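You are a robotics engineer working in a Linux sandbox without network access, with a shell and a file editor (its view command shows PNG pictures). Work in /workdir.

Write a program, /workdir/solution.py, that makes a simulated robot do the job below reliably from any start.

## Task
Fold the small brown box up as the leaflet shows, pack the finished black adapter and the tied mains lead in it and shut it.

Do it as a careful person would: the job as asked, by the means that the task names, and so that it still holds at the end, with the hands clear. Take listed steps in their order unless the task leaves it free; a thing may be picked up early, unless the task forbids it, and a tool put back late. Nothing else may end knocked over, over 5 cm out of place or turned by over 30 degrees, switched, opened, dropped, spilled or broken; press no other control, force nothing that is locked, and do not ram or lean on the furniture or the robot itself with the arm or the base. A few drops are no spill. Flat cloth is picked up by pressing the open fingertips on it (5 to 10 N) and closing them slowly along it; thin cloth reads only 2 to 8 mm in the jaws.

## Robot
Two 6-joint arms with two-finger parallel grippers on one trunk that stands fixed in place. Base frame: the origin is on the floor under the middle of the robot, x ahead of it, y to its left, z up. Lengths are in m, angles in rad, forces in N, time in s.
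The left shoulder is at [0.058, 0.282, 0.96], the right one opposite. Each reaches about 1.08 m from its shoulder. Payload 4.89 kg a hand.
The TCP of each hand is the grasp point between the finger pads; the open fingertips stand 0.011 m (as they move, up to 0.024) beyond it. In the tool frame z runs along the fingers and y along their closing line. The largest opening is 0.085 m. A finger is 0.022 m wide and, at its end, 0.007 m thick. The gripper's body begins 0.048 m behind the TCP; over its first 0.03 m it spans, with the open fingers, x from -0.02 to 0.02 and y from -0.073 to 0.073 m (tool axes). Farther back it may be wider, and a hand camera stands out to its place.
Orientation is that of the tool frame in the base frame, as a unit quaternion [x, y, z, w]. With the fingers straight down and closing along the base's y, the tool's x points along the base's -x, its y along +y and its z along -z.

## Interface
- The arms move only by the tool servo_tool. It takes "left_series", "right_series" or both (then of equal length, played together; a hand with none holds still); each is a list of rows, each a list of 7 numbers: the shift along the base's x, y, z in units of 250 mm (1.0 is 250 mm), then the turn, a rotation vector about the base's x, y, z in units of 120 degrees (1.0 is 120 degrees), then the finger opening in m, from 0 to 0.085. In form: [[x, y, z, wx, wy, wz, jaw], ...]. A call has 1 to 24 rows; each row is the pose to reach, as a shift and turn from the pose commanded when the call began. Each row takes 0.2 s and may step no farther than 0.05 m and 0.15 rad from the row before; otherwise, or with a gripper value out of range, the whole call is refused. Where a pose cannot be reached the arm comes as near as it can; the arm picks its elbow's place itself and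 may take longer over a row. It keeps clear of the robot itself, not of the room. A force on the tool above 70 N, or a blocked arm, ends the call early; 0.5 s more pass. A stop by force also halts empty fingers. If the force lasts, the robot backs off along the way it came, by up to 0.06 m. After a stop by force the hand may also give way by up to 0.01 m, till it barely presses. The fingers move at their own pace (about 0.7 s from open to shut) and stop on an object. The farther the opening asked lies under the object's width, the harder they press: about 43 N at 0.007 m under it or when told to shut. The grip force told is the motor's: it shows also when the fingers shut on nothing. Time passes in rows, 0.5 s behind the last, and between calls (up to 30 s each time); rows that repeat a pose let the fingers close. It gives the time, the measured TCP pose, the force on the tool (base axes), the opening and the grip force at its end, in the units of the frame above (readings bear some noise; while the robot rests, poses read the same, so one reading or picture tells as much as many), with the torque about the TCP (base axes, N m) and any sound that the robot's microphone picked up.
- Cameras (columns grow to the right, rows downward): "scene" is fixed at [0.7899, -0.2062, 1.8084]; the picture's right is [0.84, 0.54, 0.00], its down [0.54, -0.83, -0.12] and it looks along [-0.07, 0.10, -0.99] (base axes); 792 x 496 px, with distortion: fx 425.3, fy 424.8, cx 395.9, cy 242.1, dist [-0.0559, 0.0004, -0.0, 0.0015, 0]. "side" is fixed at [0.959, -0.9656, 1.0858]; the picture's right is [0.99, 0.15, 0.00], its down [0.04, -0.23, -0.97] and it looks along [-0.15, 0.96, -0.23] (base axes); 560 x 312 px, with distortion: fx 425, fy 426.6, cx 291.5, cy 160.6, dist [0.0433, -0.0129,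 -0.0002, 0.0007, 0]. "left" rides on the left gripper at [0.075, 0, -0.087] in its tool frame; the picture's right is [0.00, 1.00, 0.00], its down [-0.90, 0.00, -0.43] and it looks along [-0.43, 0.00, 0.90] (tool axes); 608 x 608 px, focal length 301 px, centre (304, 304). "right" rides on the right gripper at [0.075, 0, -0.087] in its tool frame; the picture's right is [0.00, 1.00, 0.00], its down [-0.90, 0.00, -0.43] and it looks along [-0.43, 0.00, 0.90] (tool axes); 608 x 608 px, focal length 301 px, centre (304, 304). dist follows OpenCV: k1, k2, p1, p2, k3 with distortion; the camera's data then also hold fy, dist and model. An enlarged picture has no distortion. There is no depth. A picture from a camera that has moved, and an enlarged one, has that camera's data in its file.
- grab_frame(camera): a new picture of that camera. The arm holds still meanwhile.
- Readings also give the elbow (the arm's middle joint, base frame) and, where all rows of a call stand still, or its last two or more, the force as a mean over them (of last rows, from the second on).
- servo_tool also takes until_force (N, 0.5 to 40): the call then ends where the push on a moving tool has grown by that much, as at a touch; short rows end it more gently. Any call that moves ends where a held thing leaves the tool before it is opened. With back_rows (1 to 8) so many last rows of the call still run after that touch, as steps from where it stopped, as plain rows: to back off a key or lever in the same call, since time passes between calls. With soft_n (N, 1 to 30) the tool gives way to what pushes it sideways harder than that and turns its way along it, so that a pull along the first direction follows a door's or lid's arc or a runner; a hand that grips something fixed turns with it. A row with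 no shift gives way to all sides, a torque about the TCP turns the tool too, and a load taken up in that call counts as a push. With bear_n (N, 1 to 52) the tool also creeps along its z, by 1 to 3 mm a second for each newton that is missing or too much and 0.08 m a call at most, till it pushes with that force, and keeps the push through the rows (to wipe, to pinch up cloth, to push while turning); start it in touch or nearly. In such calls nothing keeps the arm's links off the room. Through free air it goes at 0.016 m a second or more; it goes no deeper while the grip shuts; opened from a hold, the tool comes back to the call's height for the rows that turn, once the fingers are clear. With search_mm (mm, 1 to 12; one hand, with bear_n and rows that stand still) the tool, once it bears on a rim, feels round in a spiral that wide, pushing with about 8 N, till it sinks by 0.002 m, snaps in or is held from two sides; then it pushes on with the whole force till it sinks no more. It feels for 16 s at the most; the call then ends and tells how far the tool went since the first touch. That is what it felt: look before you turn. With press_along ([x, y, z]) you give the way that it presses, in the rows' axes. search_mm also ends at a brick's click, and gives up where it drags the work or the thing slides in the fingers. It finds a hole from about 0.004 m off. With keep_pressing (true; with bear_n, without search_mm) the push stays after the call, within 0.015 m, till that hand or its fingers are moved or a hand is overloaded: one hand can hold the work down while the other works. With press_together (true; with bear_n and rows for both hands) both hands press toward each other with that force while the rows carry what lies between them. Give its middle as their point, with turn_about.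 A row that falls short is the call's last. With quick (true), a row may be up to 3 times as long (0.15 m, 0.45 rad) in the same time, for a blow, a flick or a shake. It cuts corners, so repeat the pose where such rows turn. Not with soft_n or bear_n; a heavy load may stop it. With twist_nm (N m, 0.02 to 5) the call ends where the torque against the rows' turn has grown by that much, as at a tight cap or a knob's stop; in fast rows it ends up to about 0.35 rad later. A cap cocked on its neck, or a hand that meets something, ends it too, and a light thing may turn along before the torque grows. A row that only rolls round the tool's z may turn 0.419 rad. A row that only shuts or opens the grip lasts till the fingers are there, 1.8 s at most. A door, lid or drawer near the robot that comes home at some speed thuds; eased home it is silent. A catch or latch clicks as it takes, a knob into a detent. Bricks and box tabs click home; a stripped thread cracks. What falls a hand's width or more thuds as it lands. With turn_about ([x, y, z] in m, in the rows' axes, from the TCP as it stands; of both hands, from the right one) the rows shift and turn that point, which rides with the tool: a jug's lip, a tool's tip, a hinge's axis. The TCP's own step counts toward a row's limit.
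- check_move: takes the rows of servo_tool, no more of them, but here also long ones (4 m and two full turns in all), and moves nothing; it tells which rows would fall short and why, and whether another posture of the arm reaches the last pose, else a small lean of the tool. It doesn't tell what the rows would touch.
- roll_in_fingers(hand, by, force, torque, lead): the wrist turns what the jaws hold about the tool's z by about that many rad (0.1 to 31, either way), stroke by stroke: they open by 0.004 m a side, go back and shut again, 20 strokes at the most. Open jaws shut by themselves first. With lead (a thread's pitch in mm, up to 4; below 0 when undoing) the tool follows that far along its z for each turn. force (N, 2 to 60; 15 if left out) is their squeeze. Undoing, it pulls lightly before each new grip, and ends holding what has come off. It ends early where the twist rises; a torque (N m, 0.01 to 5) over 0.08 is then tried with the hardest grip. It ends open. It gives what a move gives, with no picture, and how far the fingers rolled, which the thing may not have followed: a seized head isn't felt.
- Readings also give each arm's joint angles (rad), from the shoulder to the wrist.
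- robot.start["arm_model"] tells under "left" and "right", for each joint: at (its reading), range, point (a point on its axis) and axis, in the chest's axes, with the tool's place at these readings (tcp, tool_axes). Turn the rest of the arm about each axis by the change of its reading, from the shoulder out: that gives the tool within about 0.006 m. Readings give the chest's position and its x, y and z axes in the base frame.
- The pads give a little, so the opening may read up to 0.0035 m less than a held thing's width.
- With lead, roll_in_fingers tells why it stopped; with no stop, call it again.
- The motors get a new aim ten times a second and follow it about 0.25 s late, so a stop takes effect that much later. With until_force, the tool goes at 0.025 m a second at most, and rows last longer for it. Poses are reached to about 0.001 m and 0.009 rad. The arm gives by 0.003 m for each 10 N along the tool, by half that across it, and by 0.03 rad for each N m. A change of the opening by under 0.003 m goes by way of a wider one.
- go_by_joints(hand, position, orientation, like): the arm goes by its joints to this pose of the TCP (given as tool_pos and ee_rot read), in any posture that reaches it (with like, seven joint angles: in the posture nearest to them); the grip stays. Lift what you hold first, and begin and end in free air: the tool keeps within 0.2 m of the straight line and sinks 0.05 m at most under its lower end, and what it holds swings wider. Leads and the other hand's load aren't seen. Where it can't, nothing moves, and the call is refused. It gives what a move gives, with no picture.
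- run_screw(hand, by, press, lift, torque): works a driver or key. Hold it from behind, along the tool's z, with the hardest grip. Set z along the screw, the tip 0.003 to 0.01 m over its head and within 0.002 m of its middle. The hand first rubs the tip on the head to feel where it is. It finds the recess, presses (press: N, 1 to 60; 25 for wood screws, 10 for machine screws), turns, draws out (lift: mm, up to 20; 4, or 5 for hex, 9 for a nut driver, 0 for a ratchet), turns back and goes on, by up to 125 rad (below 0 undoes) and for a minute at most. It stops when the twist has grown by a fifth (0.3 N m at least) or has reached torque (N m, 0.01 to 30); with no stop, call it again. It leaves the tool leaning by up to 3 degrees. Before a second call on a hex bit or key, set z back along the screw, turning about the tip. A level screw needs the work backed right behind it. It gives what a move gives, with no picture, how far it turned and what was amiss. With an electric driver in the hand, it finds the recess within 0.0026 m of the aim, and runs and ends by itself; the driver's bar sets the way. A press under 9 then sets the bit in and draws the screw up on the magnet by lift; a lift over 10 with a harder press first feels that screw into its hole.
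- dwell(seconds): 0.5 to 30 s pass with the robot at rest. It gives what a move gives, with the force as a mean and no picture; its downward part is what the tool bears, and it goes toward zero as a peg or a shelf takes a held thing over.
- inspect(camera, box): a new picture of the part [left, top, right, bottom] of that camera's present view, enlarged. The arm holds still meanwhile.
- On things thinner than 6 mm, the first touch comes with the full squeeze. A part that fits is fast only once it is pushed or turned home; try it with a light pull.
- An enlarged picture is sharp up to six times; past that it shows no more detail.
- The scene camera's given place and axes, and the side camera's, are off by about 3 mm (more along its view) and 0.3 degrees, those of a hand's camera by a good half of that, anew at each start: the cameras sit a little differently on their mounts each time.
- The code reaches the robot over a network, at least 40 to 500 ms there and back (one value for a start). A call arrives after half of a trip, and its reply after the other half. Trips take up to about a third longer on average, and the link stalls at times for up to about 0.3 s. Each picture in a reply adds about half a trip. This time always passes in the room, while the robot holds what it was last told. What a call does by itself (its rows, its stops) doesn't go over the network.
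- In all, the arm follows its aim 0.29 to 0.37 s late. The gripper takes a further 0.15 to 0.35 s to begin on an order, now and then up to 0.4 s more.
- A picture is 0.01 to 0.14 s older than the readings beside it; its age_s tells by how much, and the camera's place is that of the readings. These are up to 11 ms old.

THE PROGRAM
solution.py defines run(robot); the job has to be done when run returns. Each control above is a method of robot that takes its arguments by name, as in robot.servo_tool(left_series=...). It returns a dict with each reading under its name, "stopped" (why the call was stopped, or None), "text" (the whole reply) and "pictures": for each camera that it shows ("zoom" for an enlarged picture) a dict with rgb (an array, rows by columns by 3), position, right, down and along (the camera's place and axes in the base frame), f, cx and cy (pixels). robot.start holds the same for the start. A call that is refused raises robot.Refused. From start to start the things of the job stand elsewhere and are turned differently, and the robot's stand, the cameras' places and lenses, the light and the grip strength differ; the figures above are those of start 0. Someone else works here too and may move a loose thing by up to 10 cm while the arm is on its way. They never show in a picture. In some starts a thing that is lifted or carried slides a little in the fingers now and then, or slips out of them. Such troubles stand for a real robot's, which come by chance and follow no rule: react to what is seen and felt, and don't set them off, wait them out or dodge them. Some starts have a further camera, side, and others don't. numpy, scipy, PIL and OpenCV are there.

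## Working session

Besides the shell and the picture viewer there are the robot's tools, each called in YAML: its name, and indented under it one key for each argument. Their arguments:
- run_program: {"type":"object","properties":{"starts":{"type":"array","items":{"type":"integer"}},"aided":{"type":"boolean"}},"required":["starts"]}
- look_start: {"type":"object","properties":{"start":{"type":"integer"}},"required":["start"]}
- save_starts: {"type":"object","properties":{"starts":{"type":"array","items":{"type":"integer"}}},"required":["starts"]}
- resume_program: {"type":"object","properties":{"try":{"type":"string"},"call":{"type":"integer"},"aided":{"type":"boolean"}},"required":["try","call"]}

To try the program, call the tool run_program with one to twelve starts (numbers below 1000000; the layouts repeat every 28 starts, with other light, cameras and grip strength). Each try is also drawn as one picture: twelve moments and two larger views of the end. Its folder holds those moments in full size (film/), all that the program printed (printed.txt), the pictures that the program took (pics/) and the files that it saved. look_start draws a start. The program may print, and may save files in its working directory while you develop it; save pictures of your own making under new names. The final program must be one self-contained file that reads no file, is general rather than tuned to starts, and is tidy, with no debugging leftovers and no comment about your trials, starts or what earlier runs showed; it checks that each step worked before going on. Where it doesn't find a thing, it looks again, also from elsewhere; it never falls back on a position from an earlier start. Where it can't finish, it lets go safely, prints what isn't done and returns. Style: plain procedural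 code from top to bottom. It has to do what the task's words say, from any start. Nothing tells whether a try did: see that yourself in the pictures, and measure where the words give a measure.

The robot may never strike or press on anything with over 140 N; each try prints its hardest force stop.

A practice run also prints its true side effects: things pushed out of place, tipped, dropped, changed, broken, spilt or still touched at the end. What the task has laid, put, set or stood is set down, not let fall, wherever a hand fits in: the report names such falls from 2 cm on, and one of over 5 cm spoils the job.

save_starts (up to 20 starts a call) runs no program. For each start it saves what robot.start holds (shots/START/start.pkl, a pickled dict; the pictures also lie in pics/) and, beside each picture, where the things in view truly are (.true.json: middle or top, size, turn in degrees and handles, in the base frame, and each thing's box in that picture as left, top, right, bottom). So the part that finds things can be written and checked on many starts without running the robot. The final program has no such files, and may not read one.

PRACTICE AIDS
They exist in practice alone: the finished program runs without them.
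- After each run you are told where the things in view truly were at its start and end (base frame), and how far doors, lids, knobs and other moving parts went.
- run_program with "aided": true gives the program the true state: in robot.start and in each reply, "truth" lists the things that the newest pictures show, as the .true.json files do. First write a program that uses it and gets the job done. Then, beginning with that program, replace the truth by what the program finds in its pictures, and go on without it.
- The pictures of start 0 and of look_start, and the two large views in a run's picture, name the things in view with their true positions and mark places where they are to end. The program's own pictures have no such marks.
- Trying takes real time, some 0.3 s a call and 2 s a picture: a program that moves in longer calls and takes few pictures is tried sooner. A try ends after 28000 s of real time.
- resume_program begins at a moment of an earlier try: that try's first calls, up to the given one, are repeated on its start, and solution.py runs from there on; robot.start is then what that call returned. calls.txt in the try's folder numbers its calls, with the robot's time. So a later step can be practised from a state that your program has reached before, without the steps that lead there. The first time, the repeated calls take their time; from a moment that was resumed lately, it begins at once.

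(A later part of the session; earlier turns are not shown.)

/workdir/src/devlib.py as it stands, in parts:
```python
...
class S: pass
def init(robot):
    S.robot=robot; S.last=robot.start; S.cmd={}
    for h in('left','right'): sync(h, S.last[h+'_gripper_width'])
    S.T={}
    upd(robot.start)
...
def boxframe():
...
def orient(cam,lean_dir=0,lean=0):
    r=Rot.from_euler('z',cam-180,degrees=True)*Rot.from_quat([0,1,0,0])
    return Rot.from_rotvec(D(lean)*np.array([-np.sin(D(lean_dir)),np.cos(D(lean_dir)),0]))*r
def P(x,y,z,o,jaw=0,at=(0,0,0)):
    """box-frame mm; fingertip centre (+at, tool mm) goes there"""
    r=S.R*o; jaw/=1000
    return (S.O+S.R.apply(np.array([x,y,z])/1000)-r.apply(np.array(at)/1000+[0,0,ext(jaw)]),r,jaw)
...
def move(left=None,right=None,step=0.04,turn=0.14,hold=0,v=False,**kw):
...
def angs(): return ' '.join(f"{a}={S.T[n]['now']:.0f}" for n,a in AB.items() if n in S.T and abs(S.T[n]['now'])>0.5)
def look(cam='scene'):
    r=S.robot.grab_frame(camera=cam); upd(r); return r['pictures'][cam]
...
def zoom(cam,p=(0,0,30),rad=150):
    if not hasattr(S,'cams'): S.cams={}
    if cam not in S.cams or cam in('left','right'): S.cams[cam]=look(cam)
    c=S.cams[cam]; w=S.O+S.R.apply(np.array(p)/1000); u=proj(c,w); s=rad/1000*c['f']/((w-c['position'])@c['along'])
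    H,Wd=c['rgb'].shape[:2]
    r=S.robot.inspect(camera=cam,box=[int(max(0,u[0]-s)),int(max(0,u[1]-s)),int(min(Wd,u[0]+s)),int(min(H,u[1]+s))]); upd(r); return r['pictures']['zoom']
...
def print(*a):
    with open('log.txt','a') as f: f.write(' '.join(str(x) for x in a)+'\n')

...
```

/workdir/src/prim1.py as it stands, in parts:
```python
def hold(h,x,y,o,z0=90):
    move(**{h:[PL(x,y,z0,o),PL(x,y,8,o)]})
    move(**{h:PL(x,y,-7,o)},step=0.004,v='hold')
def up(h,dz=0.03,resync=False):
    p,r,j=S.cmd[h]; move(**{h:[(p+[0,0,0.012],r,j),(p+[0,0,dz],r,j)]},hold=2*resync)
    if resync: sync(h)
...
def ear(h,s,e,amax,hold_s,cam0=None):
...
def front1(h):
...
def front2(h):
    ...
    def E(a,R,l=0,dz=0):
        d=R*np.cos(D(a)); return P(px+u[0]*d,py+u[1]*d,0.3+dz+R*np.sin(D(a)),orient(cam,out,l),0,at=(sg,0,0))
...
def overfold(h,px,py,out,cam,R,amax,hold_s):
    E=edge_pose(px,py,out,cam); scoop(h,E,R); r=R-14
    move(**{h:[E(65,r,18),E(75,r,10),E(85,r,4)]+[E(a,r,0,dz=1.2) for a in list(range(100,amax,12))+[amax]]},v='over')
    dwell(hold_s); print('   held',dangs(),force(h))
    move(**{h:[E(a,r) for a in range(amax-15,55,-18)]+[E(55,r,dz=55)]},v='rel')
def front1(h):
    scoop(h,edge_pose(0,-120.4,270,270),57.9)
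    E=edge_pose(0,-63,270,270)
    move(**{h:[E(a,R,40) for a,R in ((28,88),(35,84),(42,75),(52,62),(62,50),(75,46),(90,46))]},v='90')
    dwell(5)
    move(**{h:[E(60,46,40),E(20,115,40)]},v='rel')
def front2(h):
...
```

```bash
cd /workdir; ls; ls runs; cat mk.sh lg.sh mont.py; cat src/devlib.py
```

```text
geo.py
lg.sh
mk.sh
mont.py
pics
runs
shots
solution.py
src
start0
v
003_start0
004_start14
005_start14
006_start14
007_start14
008_start14
009_start14
010_start14
011_start14
012_start14
013_start14
014_start14
015_start14
016_start14
017_start14
018_start14
019_start14
#!/bin/bash
cat src/devlib.py - > solution.py
#!/bin/bash
d=$(ls -d /workdir/runs/$1* | sort -t/ -k4 -n | tail -1); date +%T; echo $d; cat $(find $d -name log.txt)
import sys,glob,cv2,numpy as np
# usage: mont.py pattern cols width [first:last] [run]
pat,cols,w=sys.argv[1],int(sys.argv[2]),int(sys.argv[3])
d=sorted(glob.glob('runs/'+(sys.argv[5] if len(sys.argv)>5 else '')+'*'),key=lambda s:int(s[5:].split('_')[0]))[-1]
fs=[f for f in sorted(glob.glob(d+'/'+pat)) if '/pics/000_' not in f]
if len(sys.argv)>4: fs=eval('fs['+sys.argv[4]+']') if ':' in sys.argv[4] else [fs[int(i)] for i in sys.argv[4].split(',')]
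ims=[]
for f in fs:
    im=cv2.imread(f)
    if 'zoom' in f and im.shape[1]>im.shape[0]: c=(im.shape[1]-int(im.shape[0]*1.25))//2; im=im[:,c:-c]
    im=cv2.resize(im,(w,im.shape[0]*w//im.shape[1]),interpolation=cv2.INTER_AREA)
    im=(255*(im/255)**0.8).astype('u1')
    cv2.putText(im,f.split('/')[-1][:-4],(3,15),0,0.5,(0,255,255),1); ims.append(im)
rows=[]
for i in range(0,len(ims),cols):
    r=ims[i:i+cols]; h=max(x.shape[0] for x in r); o=np.zeros((h,w*cols,3),'u1')
    for k,x in enumerate(r): o[:x.shape[0],k*w:k*w+w]=x
    rows.append(o)
cv2.imwrite('v/m.png',np.vstack(rows)); print(d,len(ims))
import numpy as np, cv2, pickle
from scipy.spatial.transform import Rotation as Rot
np.set_printoptions(precision=1,suppress=True,linewidth=200)
D=np.radians
class S: pass
def init(robot):
    S.robot=robot; S.last=robot.start; S.cmd={}
    for h in('left','right'): sync(h, S.last[h+'_gripper_width'])
    S.T={}
    upd(robot.start)
def upd(r):
    if 'truth' in r: S.T={t['name'].replace('small brown box ',''):t for t in r['truth']}
def boxframe():
    b=S.T['small brown box']; c=np.array(b['centre']); a=D(b['yaw'])
    M={'lid':(0,176.7),'lid flap':(0,259.2),'inner wall':(0,-150.2),'front wall':(0,-90),'back wall':(0,90.3)}
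    A=[(0,0)];B=[c[:2]]
    for n,p in {'left side':(-86,0),'right side':(86,0),'back wall':(0,62.2),'front wall':(0,-62.2)}.items():
        if n in S.T: A.append(p);B.append(S.T[n]['pivot'][:2])
    for n,p in M.items():
        if n in S.T and S.T[n]['centre'][2]<0.743 and abs(S.T[n]['now'])<2: A.append(p);B.append(S.T[n]['centre'][:2])
    A=np.array(A)/1000;B=np.array(B)
    za=A@[1,1j];zb=B@[1,1j]
    if len(A)>2: a=np.angle(((zb-zb.mean())*np.conj(za-za.mean())).sum())
    o=zb.mean()-za.mean()*np.exp(1j*a)
    S.O=np.array([o.real,o.imag,0.74]); S.R=Rot.from_euler('z',a)
    print('box',S.O*1000,round(np.degrees(a),2),'tilt',b['tilt'])
def meas(h): return np.array(S.last[h+'_tool_pos']),Rot.from_quat(S.last[h+'_ee_rot'])
def sync(h,jaw=None):
    p,r=meas(h); S.cmd[h]=(p,r,float(np.clip(S.cmd[h][2] if jaw is None else jaw,0,0.085)))
def ext(jaw): return 0.011+(np.sqrt(57.15**2-(jaw*500-4.9)**2)-43.0)/1000*0.93
def orient(cam,lean_dir=0,lean=0):
    r=Rot.from_euler('z',cam-180,degrees=True)*Rot.from_quat([0,1,0,0])
    return Rot.from_rotvec(D(lean)*np.array([-np.sin(D(lean_dir)),np.cos(D(lean_dir)),0]))*r
def P(x,y,z,o,jaw=0,at=(0,0,0)):
    """box-frame mm; fingertip centre (+at, tool mm) goes there"""
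    r=S.R*o; jaw/=1000
    return (S.O+S.R.apply(np.array([x,y,z])/1000)-r.apply(np.array(at)/1000+[0,0,ext(jaw)]),r,jaw)
def PL(x,y,z,o,jaw=0):
    """z is that of the lowest tip corner"""
    m=o.as_matrix(); return P(x,y,z+abs(m[2,0])*11+abs(m[2,1])*(7+jaw/2),o,jaw)
def tip(h):
    p,r=meas(h); return S.R.inv().apply(p+r.apply([0,0,ext(S.last[h+'_gripper_width'])])-S.O)*1000
def force(h): return S.R.inv().apply(S.last[h+'_contact_force'])
def lerp(a,b,t): return (a[0]+(b[0]-a[0])*t,Rot.from_rotvec((b[1]*a[1].inv()).as_rotvec()*t)*a[1],a[2]+(b[2]-a[2])*t)
def move(left=None,right=None,step=0.04,turn=0.14,hold=0,v=False,**kw):
    W={h:(w if isinstance(w,list) else [w]) for h,w in(('left',left),('right',right)) if w is not None}
    n=max(len(w) for w in W.values()); rows={h:[] for h in W}; cur={h:S.cmd[h] for h in W}
    for i in range(n):
        nx={h:W[h][min(i,len(W[h])-1)] for h in W}
        k=int(max(1,*[np.ceil(max(np.linalg.norm(nx[h][0]-cur[h][0])/step,(nx[h][1]*cur[h][1].inv()).magnitude()/turn)) for h in W]))
        for h in W: rows[h]+=[lerp(cur[h],nx[h],(j+1)/k)[:2]+(nx[h][2],) for j in range(k)]
        cur=nx
    for h in W: rows[h]+=[rows[h][-1]]*hold
    N=len(next(iter(rows.values())))
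    i=-24
    while i+24<N:
        i+=24
        a={h+'_series':[[float(x) for x in np.r_[(p-S.cmd[h][0])/0.25,(r*S.cmd[h][1].inv()).as_rotvec()/D(120),j]] for p,r,j in rows[h][i:i+24]] for h in W}
        r=S.robot.servo_tool(**a,**kw); S.last=r; upd(r)
        for h in W: S.cmd[h]=rows[h][i:i+24][-1]
        ex=[l for l in r['text'].split('\n') if not l.startswith(('t:','left_','right_','chest','left joints','right joints'))]
        if ex: print('  !',' | '.join(ex)[:400])
        if r['stopped'] or 'bear_n' in kw or 'soft_n' in kw:
            for h in W: sync(h)
            if r['stopped'] and 'held thing left' in r['stopped']:
                i+=int(r['stopped'].split('row ')[1].split()[0].strip(':'))-1-24; continue
            if r['stopped']: break
    if v:
        for h in W: print('  ',v,h[0],'tip',tip(h),'F',force(h),'j',round(r[h+'_gripper_width']*1000,1),dangs())
    return r
AB={'left side':'LS','right side':'RS','left front ear':'LF','right front ear':'RF','left back ear':'LB','right back ear':'RB','front wall':'FW','wall top':'WT','inner wall':'IW','back wall':'BW','lid':'LID','left lid wing':'LW','right lid wing':'RW','lid flap':'FL'}
def angs(): return ' '.join(f"{a}={S.T[n]['now']:.0f}" for n,a in AB.items() if n in S.T and abs(S.T[n]['now'])>0.5)
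def look(cam='scene'):
    r=S.robot.grab_frame(camera=cam); upd(r); return r['pictures'][cam]
def proj(c,p):
    d=np.asarray(p)-c['position']; z=d@c['along']; return np.stack([d@c['right']/z*c['f']+c['cx'],d@c['down']/z*c['f']+c['cy']],-1)
def zoom(cam,p=(0,0,30),rad=150):
    if not hasattr(S,'cams'): S.cams={}
    if cam not in S.cams or cam in('left','right'): S.cams[cam]=look(cam)
    c=S.cams[cam]; w=S.O+S.R.apply(np.array(p)/1000); u=proj(c,w); s=rad/1000*c['f']/((w-c['position'])@c['along'])
    H,Wd=c['rgb'].shape[:2]
    r=S.robot.inspect(camera=cam,box=[int(max(0,u[0]-s)),int(max(0,u[1]-s)),int(min(Wd,u[0]+s)),int(min(H,u[1]+s))]); upd(r); return r['pictures']['zoom']
def dwell(s):
    r=S.robot.dwell(seconds=s); S.last=r; upd(r)
def print(*a):
    with open('log.txt','a') as f: f.write(' '.join(str(x) for x in a)+'\n')

def dangs():
    a=angs().split(); o=getattr(S,'oa',[]); S.oa=a
    return ' '.join([x for x in a if x not in o]+[x.split('=')[0]+'=0' for x in o if x.split('=')[0] not in [y.split('=')[0] for y in a]])
```

```bash
cd /workdir; cat src/prim1.py; cat geo.py; sed -n '/^def run/,$p' solution.py
```

```text
def hold(h,x,y,o,z0=90):
    move(**{h:[PL(x,y,z0,o),PL(x,y,8,o)]})
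    move(**{h:PL(x,y,-7,o)},step=0.004,v='hold')
def up(h,dz=0.03,resync=False):
    p,r,j=S.cmd[h]; move(**{h:[(p+[0,0,0.012],r,j),(p+[0,0,dz],r,j)]},hold=2*resync)
    if resync: sync(h)
def side(h,s,Y,hold_s,amax=160):
    o=orient(180)
    move(**{h:[P(s*160,Y,90,o),P(s*160,Y,6,o)]})
    def arc(a,R=54.3): return P(s*(97+R*np.cos(D(a))),Y,0.3+R*np.sin(D(a)),o)
    move(**{h:[P(s*160,Y,0.4,o)]*2+[arc(0)]},step=0.003,v='preload')
    move(**{h:[arc(a) for a in (2,5,9,14,20,26,32,38,44,50,56,62)]+[arc(70,48)]},v='70')
    move(**{h:[arc(a,42) for a in (80,90,100,110,120,130,140,150,amax)]},v='over')
    dwell(hold_s)
    move(**{h:[arc(a,42) for a in (140,120,100,80,60)]+[P(s*125,Y,90,o)]},v='rel')
def ear(h,s,e,amax,hold_s,cam0=None):
    if cam0 is None: cam0=180-90*s*e
    def Q(a,j,z=30,lean=3,dx=0):
        T=Rot.from_rotvec([0,s*D(lean),0])*Rot.from_euler('z',s*e*a,degrees=True)
        p=np.array([s*(86+dx),e*60,0.75])+T.apply([0,e*38,z])
        return P(*p,T*orient(cam0),j)
    move(**{h:[Q(0,60,90,dx=12),Q(0,60,75,dx=12),Q(0,60,dx=12)]})
    move(**{h:[Q(0,40,dx=8),Q(0,20,dx=4),Q(0,2.5),Q(0,2.5)]},v='grip')
    move(**{h:[Q(a,2.5) for a in np.linspace(0,amax,22)[1:]]},v='over')
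    if hold_s: dwell(hold_s)
    move(**{h:[Q(a,2.5) for a in np.linspace(amax,96,10)[1:]]+[Q(96,2.5,lean=-1)]*2+[Q(96,24,lean=-1)]*3+[Q(96,24,90,lean=-1)]},v='rel')
def front1(h):
    def B(y,z,l=0): return P(0,y,z,orient(270,270,l),0,at=(-11,0,0))
    move(**{h:[B(-186,90),B(-186,6)]})
    def a1(a,R=56.2,l=0): return B(-120.4-R*np.cos(D(a)),0.3+R*np.sin(D(a)),l)
    def a2(a,R,l): return B(-63-R*np.cos(D(a)),R*np.sin(D(a)),l)
    move(**{h:[B(-186,0.4)]*2+[a1(0)]},step=0.003,v='preload')
    move(**{h:[a1(a) for a in (2,5,9,14)]+[a1(20,l=5),a1(26,l=12),a1(32,l=19),a1(37,55,26)]},v='lift')
    move(**{h:[a1(40,51,33),a1(42,45,40),a1(42,38,40)]},v='under')
    move(**{h:[a2(a,R,40) for a,R in ((25,90),(33,85),(42,75),(52,62),(62,50),(75,46),(90,46))]},v='90')
    dwell(5)
    move(**{h:[a2(60,46,40),B(-170,40,40)]},v='rel')
def front2(h):
    def O(l): return orient(180,270,l)
    def C(z,l,j,y=-63): return P(0,y,z,O(l),j,at=(0,-j/2,0))    # pad corner of the outer finger
    move(**{h:C(36,60,50,-180)},v='spun')
    move(**{h:[C(36,60,50,-120),C(44,60,50,-85),C(48,60,50)]},step=0.015,v='up')
    for z,l,j in ((47,40,50),(44,25,48),(38,12,44),(28,0,36),(21,0,24),(21,0,14),(21,0,9),(21,0,6)):
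        move(**{h:C(z,l,j)},step=0.004,hold=1,v=j)
        if j in(44,6): zoom('side',(0,-50,40),130)
        if force(h)[2]>25: break
    move(**{h:[S.cmd[h][:2]+(S.cmd[h][2]+0.02,)]*3},v='open')
    up(h,0.07); print(angs())
def edge_pose(px,py,out,cam):
    u=np.array([np.cos(D(out)),np.sin(D(out))]); sg=-11 if (cam-out)%360==0 else 11
    def E(a,R,l=0,dz=0):
        d=R*np.cos(D(a)); return P(px+u[0]*d,py+u[1]*d,0.3+dz+R*np.sin(D(a)),orient(cam,out,l),0,at=(sg,0,0))
    return E
def scoop(h,E,R,z0=90):
    move(**{h:[E(0,R+8,dz=z0),E(0,R+8,dz=6)]})
    r=R-2
    move(**{h:[E(0,R+8)]*2+[E(0,r)]},step=0.003,v='preload')
    move(**{h:[E(a,r) for a in (2,5,9,14)]+[E(20,r,5),E(26,r,12),E(32,r,19),E(38,r-.5,25),E(44,r-2,25)]},v='lift')
    move(**{h:[E(48,r-5,25),E(52,r-9,25),E(55,r-13,25)]},v='under')
def overfold(h,px,py,out,cam,R,amax,hold_s):
    E=edge_pose(px,py,out,cam); scoop(h,E,R); r=R-14
    move(**{h:[E(65,r,18),E(75,r,10),E(85,r,4)]+[E(a,r,0,dz=1.2) for a in list(range(100,amax,12))+[amax]]},v='over')
    dwell(hold_s); print('   held',dangs(),force(h))
    move(**{h:[E(a,r) for a in range(amax-15,55,-18)]+[E(55,r,dz=55)]},v='rel')
def front1(h):
    scoop(h,edge_pose(0,-120.4,270,270),57.9)
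    E=edge_pose(0,-63,270,270)
    move(**{h:[E(a,R,40) for a,R in ((28,88),(35,84),(42,75),(52,62),(62,50),(75,46),(90,46))]},v='90')
    dwell(5)
    move(**{h:[E(60,46,40),E(20,115,40)]},v='rel')
def front2(h):
    def O(l): return orient(180,270,l)
    def C(z,l,j,y=-63): return P(0,y,z,O(l),j,at=(0,-j/2,0))    # pad corner of the outer finger
    move(**{h:C(36,60,50,-180)},v='spun')
    move(**{h:[C(36,60,50,-120),C(44,60,50,-85),C(48,60,50)]},step=0.015,v='up')
    for z,l,j in ((47,40,50),(44,25,48),(38,12,44),(28,0,36),(25,0,24),(25,0,14),(25,0,9),(25,0,6),(23,0,6),(21,0,6),(19,0,6)):
        move(**{h:C(z,l,j)},step=0.004,hold=1,v=j)
        if force(h)[2]>25: break
    zoom('side',(0,-50,40),130)
    move(**{h:[S.cmd[h][:2]+(S.cmd[h][2]+0.02,)]*3},v='open')
    up(h,0.07); print(angs())
import json,glob,numpy as np,cv2,collections
acc=collections.defaultdict(list); sizes=set()
for i in range(28):
    T={}
    for f in glob.glob(f'shots/{i}/pics/*.true.json'):
        for t in json.load(open(f))['things']: T[t['name']]=t
    b=T['small brown box']; c=np.array(b['centre'][:2]); 
    for n in T:
        if 'size' in T[n]: sizes.add((n,tuple(T[n]['size']),tuple(T[n].get('foot_top_z',[]))))
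    # refine yaw from centre-line parts
    a=np.radians(b['yaw']); Rm=np.array([[np.cos(a),np.sin(a)],[-np.sin(a),np.cos(a)]])
    P=np.array([Rm@(np.array(T['small brown box '+n][k][:2])-c) for n in ['lid','lid flap','inner wall','wall top','front wall','back wall'] if 'small brown box '+n in T for k in ('centre','pivot')])
    if len(P): a-= (P[:,0]*P[:,1]).sum()/(P[:,1]**2).sum()
    Rm=np.array([[np.cos(a),np.sin(a)],[-np.sin(a),np.cos(a)]])
    for n,t in T.items():
        if n.startswith('small') and 'pivot' in t:
            acc[n].append(np.r_[Rm@(np.array(t['centre'][:2])-c),Rm@(np.array(t['pivot'][:2])-c),Rm@(np.array(t.get('handles',[t['centre']])[0][:2])-c)])
np.set_printoptions(precision=1,suppress=True)
for n,v in sorted(acc.items()): print(n,len(v),np.mean(v,0)*1000,np.std(v,0).max()*1000)
print(sizes)
j=json.load(open('runs/003_start0/pics/004_zoom.json')); im=cv2.imread('runs/003_start0/pics/004_zoom.png')
S=3000
Y,X=np.meshgrid(np.arange(-0.2,0.3,1/S),np.arange(-0.16,0.16,1/S))
a=np.radians(-113)
P=np.stack([0.701+np.cos(a)*X-np.sin(a)*Y,-0.053+np.sin(a)*X+np.cos(a)*Y,0*X+0.7415],-1)-j['position']
u=P@j['right']/(P@j['along'])*j['f']+j['cx']; v=P@j['down']/(P@j['along'])*j['f']+j['cy']
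cv2.imwrite('v/rect.png',cv2.remap(im,u.astype('f4'),v.astype('f4'),cv2.INTER_CUBIC))
def run(robot):
    init(robot); boxframe()
    zoom('side',(0,0,20),200)
    hold('right',0,-30,orient(180,270,40)); look()
    overfold('left',86,20,0,180,56,163,10)
    overfold('left',-86,20,180,180,56,163,10)
    ear('left',1,1,151,10)
    ear('left',-1,1,151,10)
    move(left=P(0,100,120,orient(180,90,40)))
    hold('left',0,45,orient(180,90,40))
    up('right',0.05); move(right=P(0,-130,120,orient(270))); look('side'); boxframe()
    ear('right',1,-1,150,10)
    ear('right',-1,-1,150,10)
    move(right=P(0,-190,120,orient(270)))
    front1('right')
    front2('right')
    zoom('side',(0,0,20),200); print(angs(),S.T['small brown box'])
```

```bash
cd /workdir; ./lg.sh 019 | head -60; echo; ./lg.sh 018 | head -80; ls runs/019_start14 runs/019_start14/pics
```

```text
16:40:09
/workdir/runs/019_start14
box [500. -29. 740.] -2.64 tilt 0
   hold r tip [ -0.6 -29.8   4.2] F [-6.  -0.9 18.2] j 0.1 
   preload l tip [152.9  20.    0.9] F [ 4.7 -0.4 -0.4] j 0.0 RS=1
   lift l tip [133.   19.7  31.9] F [ 0.  -0.7 -0.4] j 0.0 RS=3
   under l tip [119.5  19.3  29.5] F [ 0.3  0.3 -0.4] j 0.0 
   over l tip [56.9 19.7 14.2] F [0.3 0.6 0. ] j 0.0 
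   held  [-0.7  0.3  0.1]
   rel l tip [120.7  20.   90.3] F [ 0.1 -0.1 -0.2] j 0.0 
   preload l tip [-152.2   20.     0.7] F [-3.3 -0.6  0.6] j 0.0 
   lift l tip [-133.2   19.3   32.4] F [ 0.5 -0.2  0. ] j 0.0 LS=5
   under l tip [-119.2   19.9   29.4] F [ 0.5  0.4 -0.1] j 0.0 
   over l tip [-57.   19.8  14. ] F [ 0.   0.  -0.1] j 0.0 
   held  [-0.4 -0.6 -0.5]
   rel l tip [-121.5   19.7   89.6] F [-0.   0.1  0.7] j 0.0 
   grip l tip [87.3 98.3 30.8] F [ 0.5 -0.2 -0.2] j 1.7 
   over l tip [68.9 26.5 31.9] F [-0.2 -0.   0.3] j 1.7 
   rel l tip [46.5 55.8 90.8] F [-0.1  0.3 -0.6] j 23.4 
   grip l tip [-88.1  98.   30.8] F [-0.   0.5 -0.8] j 1.7 
   over l tip [-69.6  26.5  32. ] F [ 0.3 -0.2  0.5] j 1.7 
   rel l tip [-47.   56.2  90. ] F [-0.9 -0.   0.2] j 23.6 LS=6
   hold l tip [ 0.8 45.6  3.9] F [-3.7  1.1 17.2] j 0.0 
box [501.6 -29.1 740. ] -2.66 tilt 0
   grip r tip [ 87.  -98.   31.9] F [-0.  -1.2  0.4] j 1.9 
   over r tip [ 68.2 -27.5  31.9] F [ 0.5 -0.1 -0.2] j 1.9 
   rel r tip [ 46.1 -56.7  90.1] F [-1.1 -0.6 -0.8] j 24.0 
   grip r tip [-88.1 -98.   31. ] F [ 1.   0.4 -0.5] j 1.4 
   over r tip [-69.2 -26.8  31.8] F [-0.   0.4 -0.3] j 1.4 
   rel r tip [-47.5 -56.6  89.9] F [0.3 1.  0.9] j 23.6 
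   preload r tip [  -0.8 -188.3    0.5] F [-1.6 -1.6  0.7] j 0.2 
   lift r tip [  -0.  -171.2   35.4] F [-1.5 -7.6  5.3] j 0.2 WT=17 IW=28
   under r tip [   0.1 -161.3   41.4] F [ -6.9 -19.9  29.5] j 0.2 WT=1 IW=57
   90 r tip [ -0.2 -70.9  40.3] F [-0.3 -0.4  0.5] j 0.2 FW=4 WT=12 IW=133
   rel r tip [  -0.2 -179.4   32.7] F [-0.8 -0.1 -0.1] j 0.2 WT=4 IW=77 FW=0
   spun r tip [  -0.1 -167.6   57.5] F [-0.5 -0.9  0.1] j 50.6 
   up r tip [ -0.1 -50.4  69.7] F [ 0.4 -0.2  1.1] j 50.6 WT=6 IW=104
   50 r tip [ -0.4 -43.5  63.1] F [0.9 0.2 0.4] j 50.6 WT=4 IW=77
   48 r tip [ -0.3 -41.2  54.6] F [-0.4  0.1  0.6] j 48.4 
   44 r tip [  0.1 -41.8  43. ] F [ 0.5  0.  -0.1] j 44.3 
   36 r tip [ -0.1 -45.   28.4] F [0.1 0.  0.7] j 36.2 
   24 r tip [ -0.2 -51.3  25. ] F [ 0.3 -0.7  0.1] j 24.4 
   14 r tip [ -0.4 -55.7  24.9] F [-0.2  0.6  0.2] j 14.3 
   9 r tip [ -0.5 -59.2  25.1] F [ 0.3 -0.3 -0.5] j 9.3 
   6 r tip [  0.2 -60.   25.7] F [0.2 0.8 0.2] j 6.3 
   6 r tip [ -0.2 -60.1  23.6] F [0.6 0.4 0.4] j 6.3 
   6 r tip [ -0.5 -60.1  21.1] F [-0.3  0.1 -0.8] j 6.3 
   6 r tip [ -0.5 -60.2  19.1] F [-0.8  0.3 -0.3] j 6.3 
   open r tip [ -0.7 -60.2  19.8] F [ 0.6 -1.2  0.3] j 26.4 
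LS=6 RS=3 WT=4 IW=77
LS=6 RS=3 WT=4 IW=77 {'name': 'small brown box', 'centre': [0.502, -0.029, 0.741], 'size': [0.172, 0.124, 0.002], 'yaw': -3.0, 'tilt': 0, 'foot_top_z': [0.74, 0.742]}

16:40:09
/workdir/runs/018_start14
box [500. -29. 740.] -2.64 tilt 0
   hold l tip [ 0.4 30.6  6.9] F [-4.7  0.6 21.1] j 0.0 
   preload r tip [152.9 -25.6   1.2] F [ 5.4  0.9 -1. ] j 0.1 RS=1
   70 r tip [113.  -25.4  46.2] F [1.3 0.6 0.6] j 0.1 RS=74
   over r tip [ 60.7 -25.3  21.9] F [ 7.4 -2.5 13.8] j 0.1 RS=150 RF=-25 RB=-24
   rel r tip [123.9 -25.9  89.7] F [ 0.2  1.  -0.7] j 0.1 RS=95 RF=-37 RB=-37
   preload r tip [-152.9  -24.6    0.4] F [-3.7  0.3  1. ] j 0.1 RB=-36
   70 r tip [-114.2  -24.8   46. ] F [0.4 0.4 0.1] j 0.1 LS=25
   over r tip [-57.9 -25.4  13.1] F [-0.4  0.9  0.2] j 0.1 
   rel r tip [-124.6  -25.9   89.8] F [-0.1  0.1  0.6] j 0.1 
   grip r tip [ 87.6 -98.4  31.4] F [ 2.2 -1.8  1.4] j 2.0 RS=88 RF=0
   over r tip [ 68.  -27.1  31.9] F [3.2 1.3 2.2] j 2.3 RF=149
   rel r tip [ 45.9 -55.7  89.4] F [-0.6  0.3  0. ] j 24.4 RS=92 RF=89
   grip r tip [-88.7 -98.1  30.4] F [-0.1 -0.5  0.2] j 2.6 
   over r tip [-70.7 -26.5  30.8] F [-0.4  0.2  0.1] j 2.6 
   rel r tip [-48.2 -56.2  90. ] F [ 0.6 -0.2 -0.4] j 24.2 RS=91
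   hold l tip [ 0.  45.2  4. ] F [-2.4  0.5 16.5] j 0.0 
   preload r tip [  -0.9 -188.7   -0.1] F [ 0.4 -3.6  0.2] j 0.0 
   lift r tip [  -0.5 -176.2   29.4] F [-1.5 -7.8  3.4] j 0.0 WT=15 IW=22
   under r tip [  -0.5 -156.6   18.1] F [-0.6 -0.9 -1.3] j 0.0 FW=8 WT=6 IW=25
   90 r tip [ -0.4 -71.6  38.7] F [ 0.3 -1.7 -0.2] j 0.0 RF=90 FW=88 WT=1 IW=16
   rel r tip [  -0.4 -179.1   33.1] F [-0.2 -0.1 -0.5] j 0.0 RF=89 FW=48
   spun r tip [   0.1 -167.2   57.7] F [ 0.3 -0.6  0.3] j 49.4 
   up r tip [ -0.5 -50.5  69.9] F [-0.2 -1.5  1.1] j 49.4 RF=90 FW=90 WT=9 IW=28
   50 r tip [  0.  -44.5  63.5] F [ 0.2 -2.   1.8] j 50.1 WT=20 IW=42
   48 r tip [ -0.3 -41.   54.6] F [1.  0.8 1.7] j 48.3 WT=24 IW=62
   44 r tip [ -0.  -41.3  43.6] F [ 0.1 -0.7  0.9] j 44.3 WT=22 IW=86
   36 r tip [  0.2 -45.8  29. ] F [ 0.6 -0.2  0.2] j 36.5 FW=88 WT=18 IW=117
  ! stopped in row 4 (right hand): the held thing left the tool; the commanded pose is now the measured one
   24 r tip [ -0.7 -50.9  21.7] F [ 1.2 -0.4  1. ] j 26.5 FW=90 IW=133
   14 r tip [  0.5 -55.8  21.1] F [-0.2  2.4  0.6] j 15.4 WT=27 IW=137
   9 r tip [  0.5 -58.8  20.9] F [ 0.4 -0.3 -0.1] j 10.3 FW=91 WT=39 IW=133
   6 r tip [  0.6 -60.5  21.2] F [ 0.3 -2.8  0. ] j 6.4 FW=90 WT=51 IW=128
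   open r tip [  0.6 -59.3  21.8] F [-0.5  1.2  1.4] j 26.0 WT=38 IW=124
LS=25 RS=91 RF=89 LB=1 RB=-36 FW=52 WT=24 IW=76
LS=25 RS=91 RF=89 LB=1 RB=-36 FW=52 WT=24 IW=76 {'name': 'small brown box', 'centre': [0.502, -0.033, 0.741], 'size': [0.172, 0.124, 0.002], 'yaw': -3.0, 'tilt': 0, 'foot_top_z': [0.74, 0.742]}
runs/019_start14:
calls.txt
film
film.png
log.txt
pics
printed.txt
solution.py

runs/019_start14/pics:
000_left.json
000_left.png
000_right.json
000_right.png
000_scene.json
000_scene.png
000_side.json
000_side.png
001_side.json
001_side.png
002_zoom.json
002_zoom.png
006_scene.json
006_scene.png
050_side.json
050_side.png
090_zoom.json
090_zoom.png
093_zoom.json
093_zoom.png
```

View /workdir/start0/pics/000_scene.png

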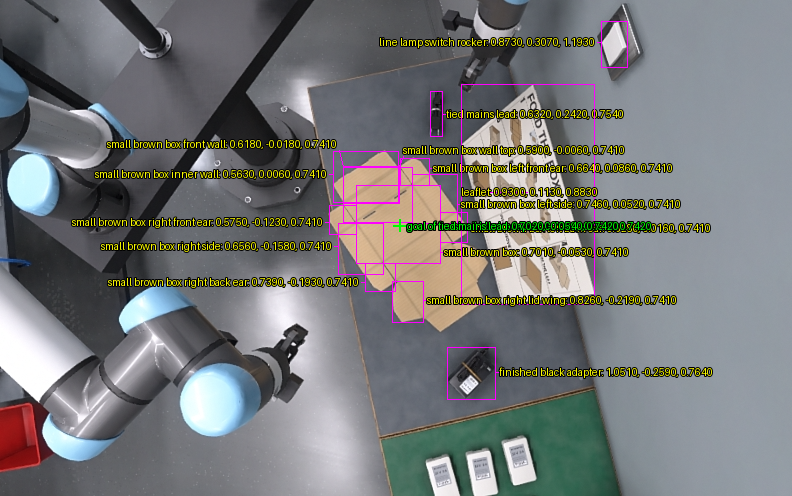

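```bash
cd /workdir; cat >> src/prim1.py <<'E'
class Fail(Exception): pass
def need(n,lo,hi):
    if not lo<=S.T[n]['now']<=hi: print('FAIL',n,angs()); raise Fail()
def scoop(h,E,R,z0=90):
    r=R-2
    move(**{h:[E(0,R+8,dz=z0),E(0,R+8,dz=6)]})
    move(**{h:[E(0,R+6,-2,-0.3)]*2+[E(0,r,-2,-0.8)]},step=0.003,v='preload')
    move(**{h:[E(a,r,-2,-0.8) for a in (2,6,12,20,28,34)]},v='lift1')
    move(**{h:[E(0,R+2,0,26),E(0,R+4,0,12),E(0,R+3,0,0),E(0,R+3,0,0)]},v='back')
    move(**{h:[E(0,r),E(0,r),E(3,r,4),E(7,r,12),E(12,r,20),E(18,r,28),E(25,r-1,32),E(32,r-3,32)]},v='lift2')
    move(**{h:[E(40,r-6,32),E(48,r-10,30),E(55,r-13,25)]},v='under')
E
cat src/prim1.py - <<'E' | ./mk.sh
def run(robot):
  try:
    init(robot); boxframe()
    hold('right',0,-30,orient(180,270,40)); look('side')
    overfold('left',86,20,0,180,56,163,10); need('right side',80,110)
    overfold('left',-86,20,180,180,56,163,10); need('left side',80,110)
    ear('left',1,1,151,10)
    ear('left',-1,1,151,10)
    move(left=P(0,100,120,orient(180,90,40)))
    hold('left',0,45,orient(180,90,40))
    up('right',0.05); move(right=P(0,-130,120,orient(270))); look('side'); boxframe()
    ear('right',1,-1,150,10)
    ear('right',-1,-1,150,10)
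    move(right=P(0,-190,120,orient(270)))
    front1('right'); need('front wall',35,70)
    front2('right')
    zoom('side',(0,0,20),200); print(angs(),S.T['small brown box'])
  except Fail: pass
E
```

```text
(no output)
```

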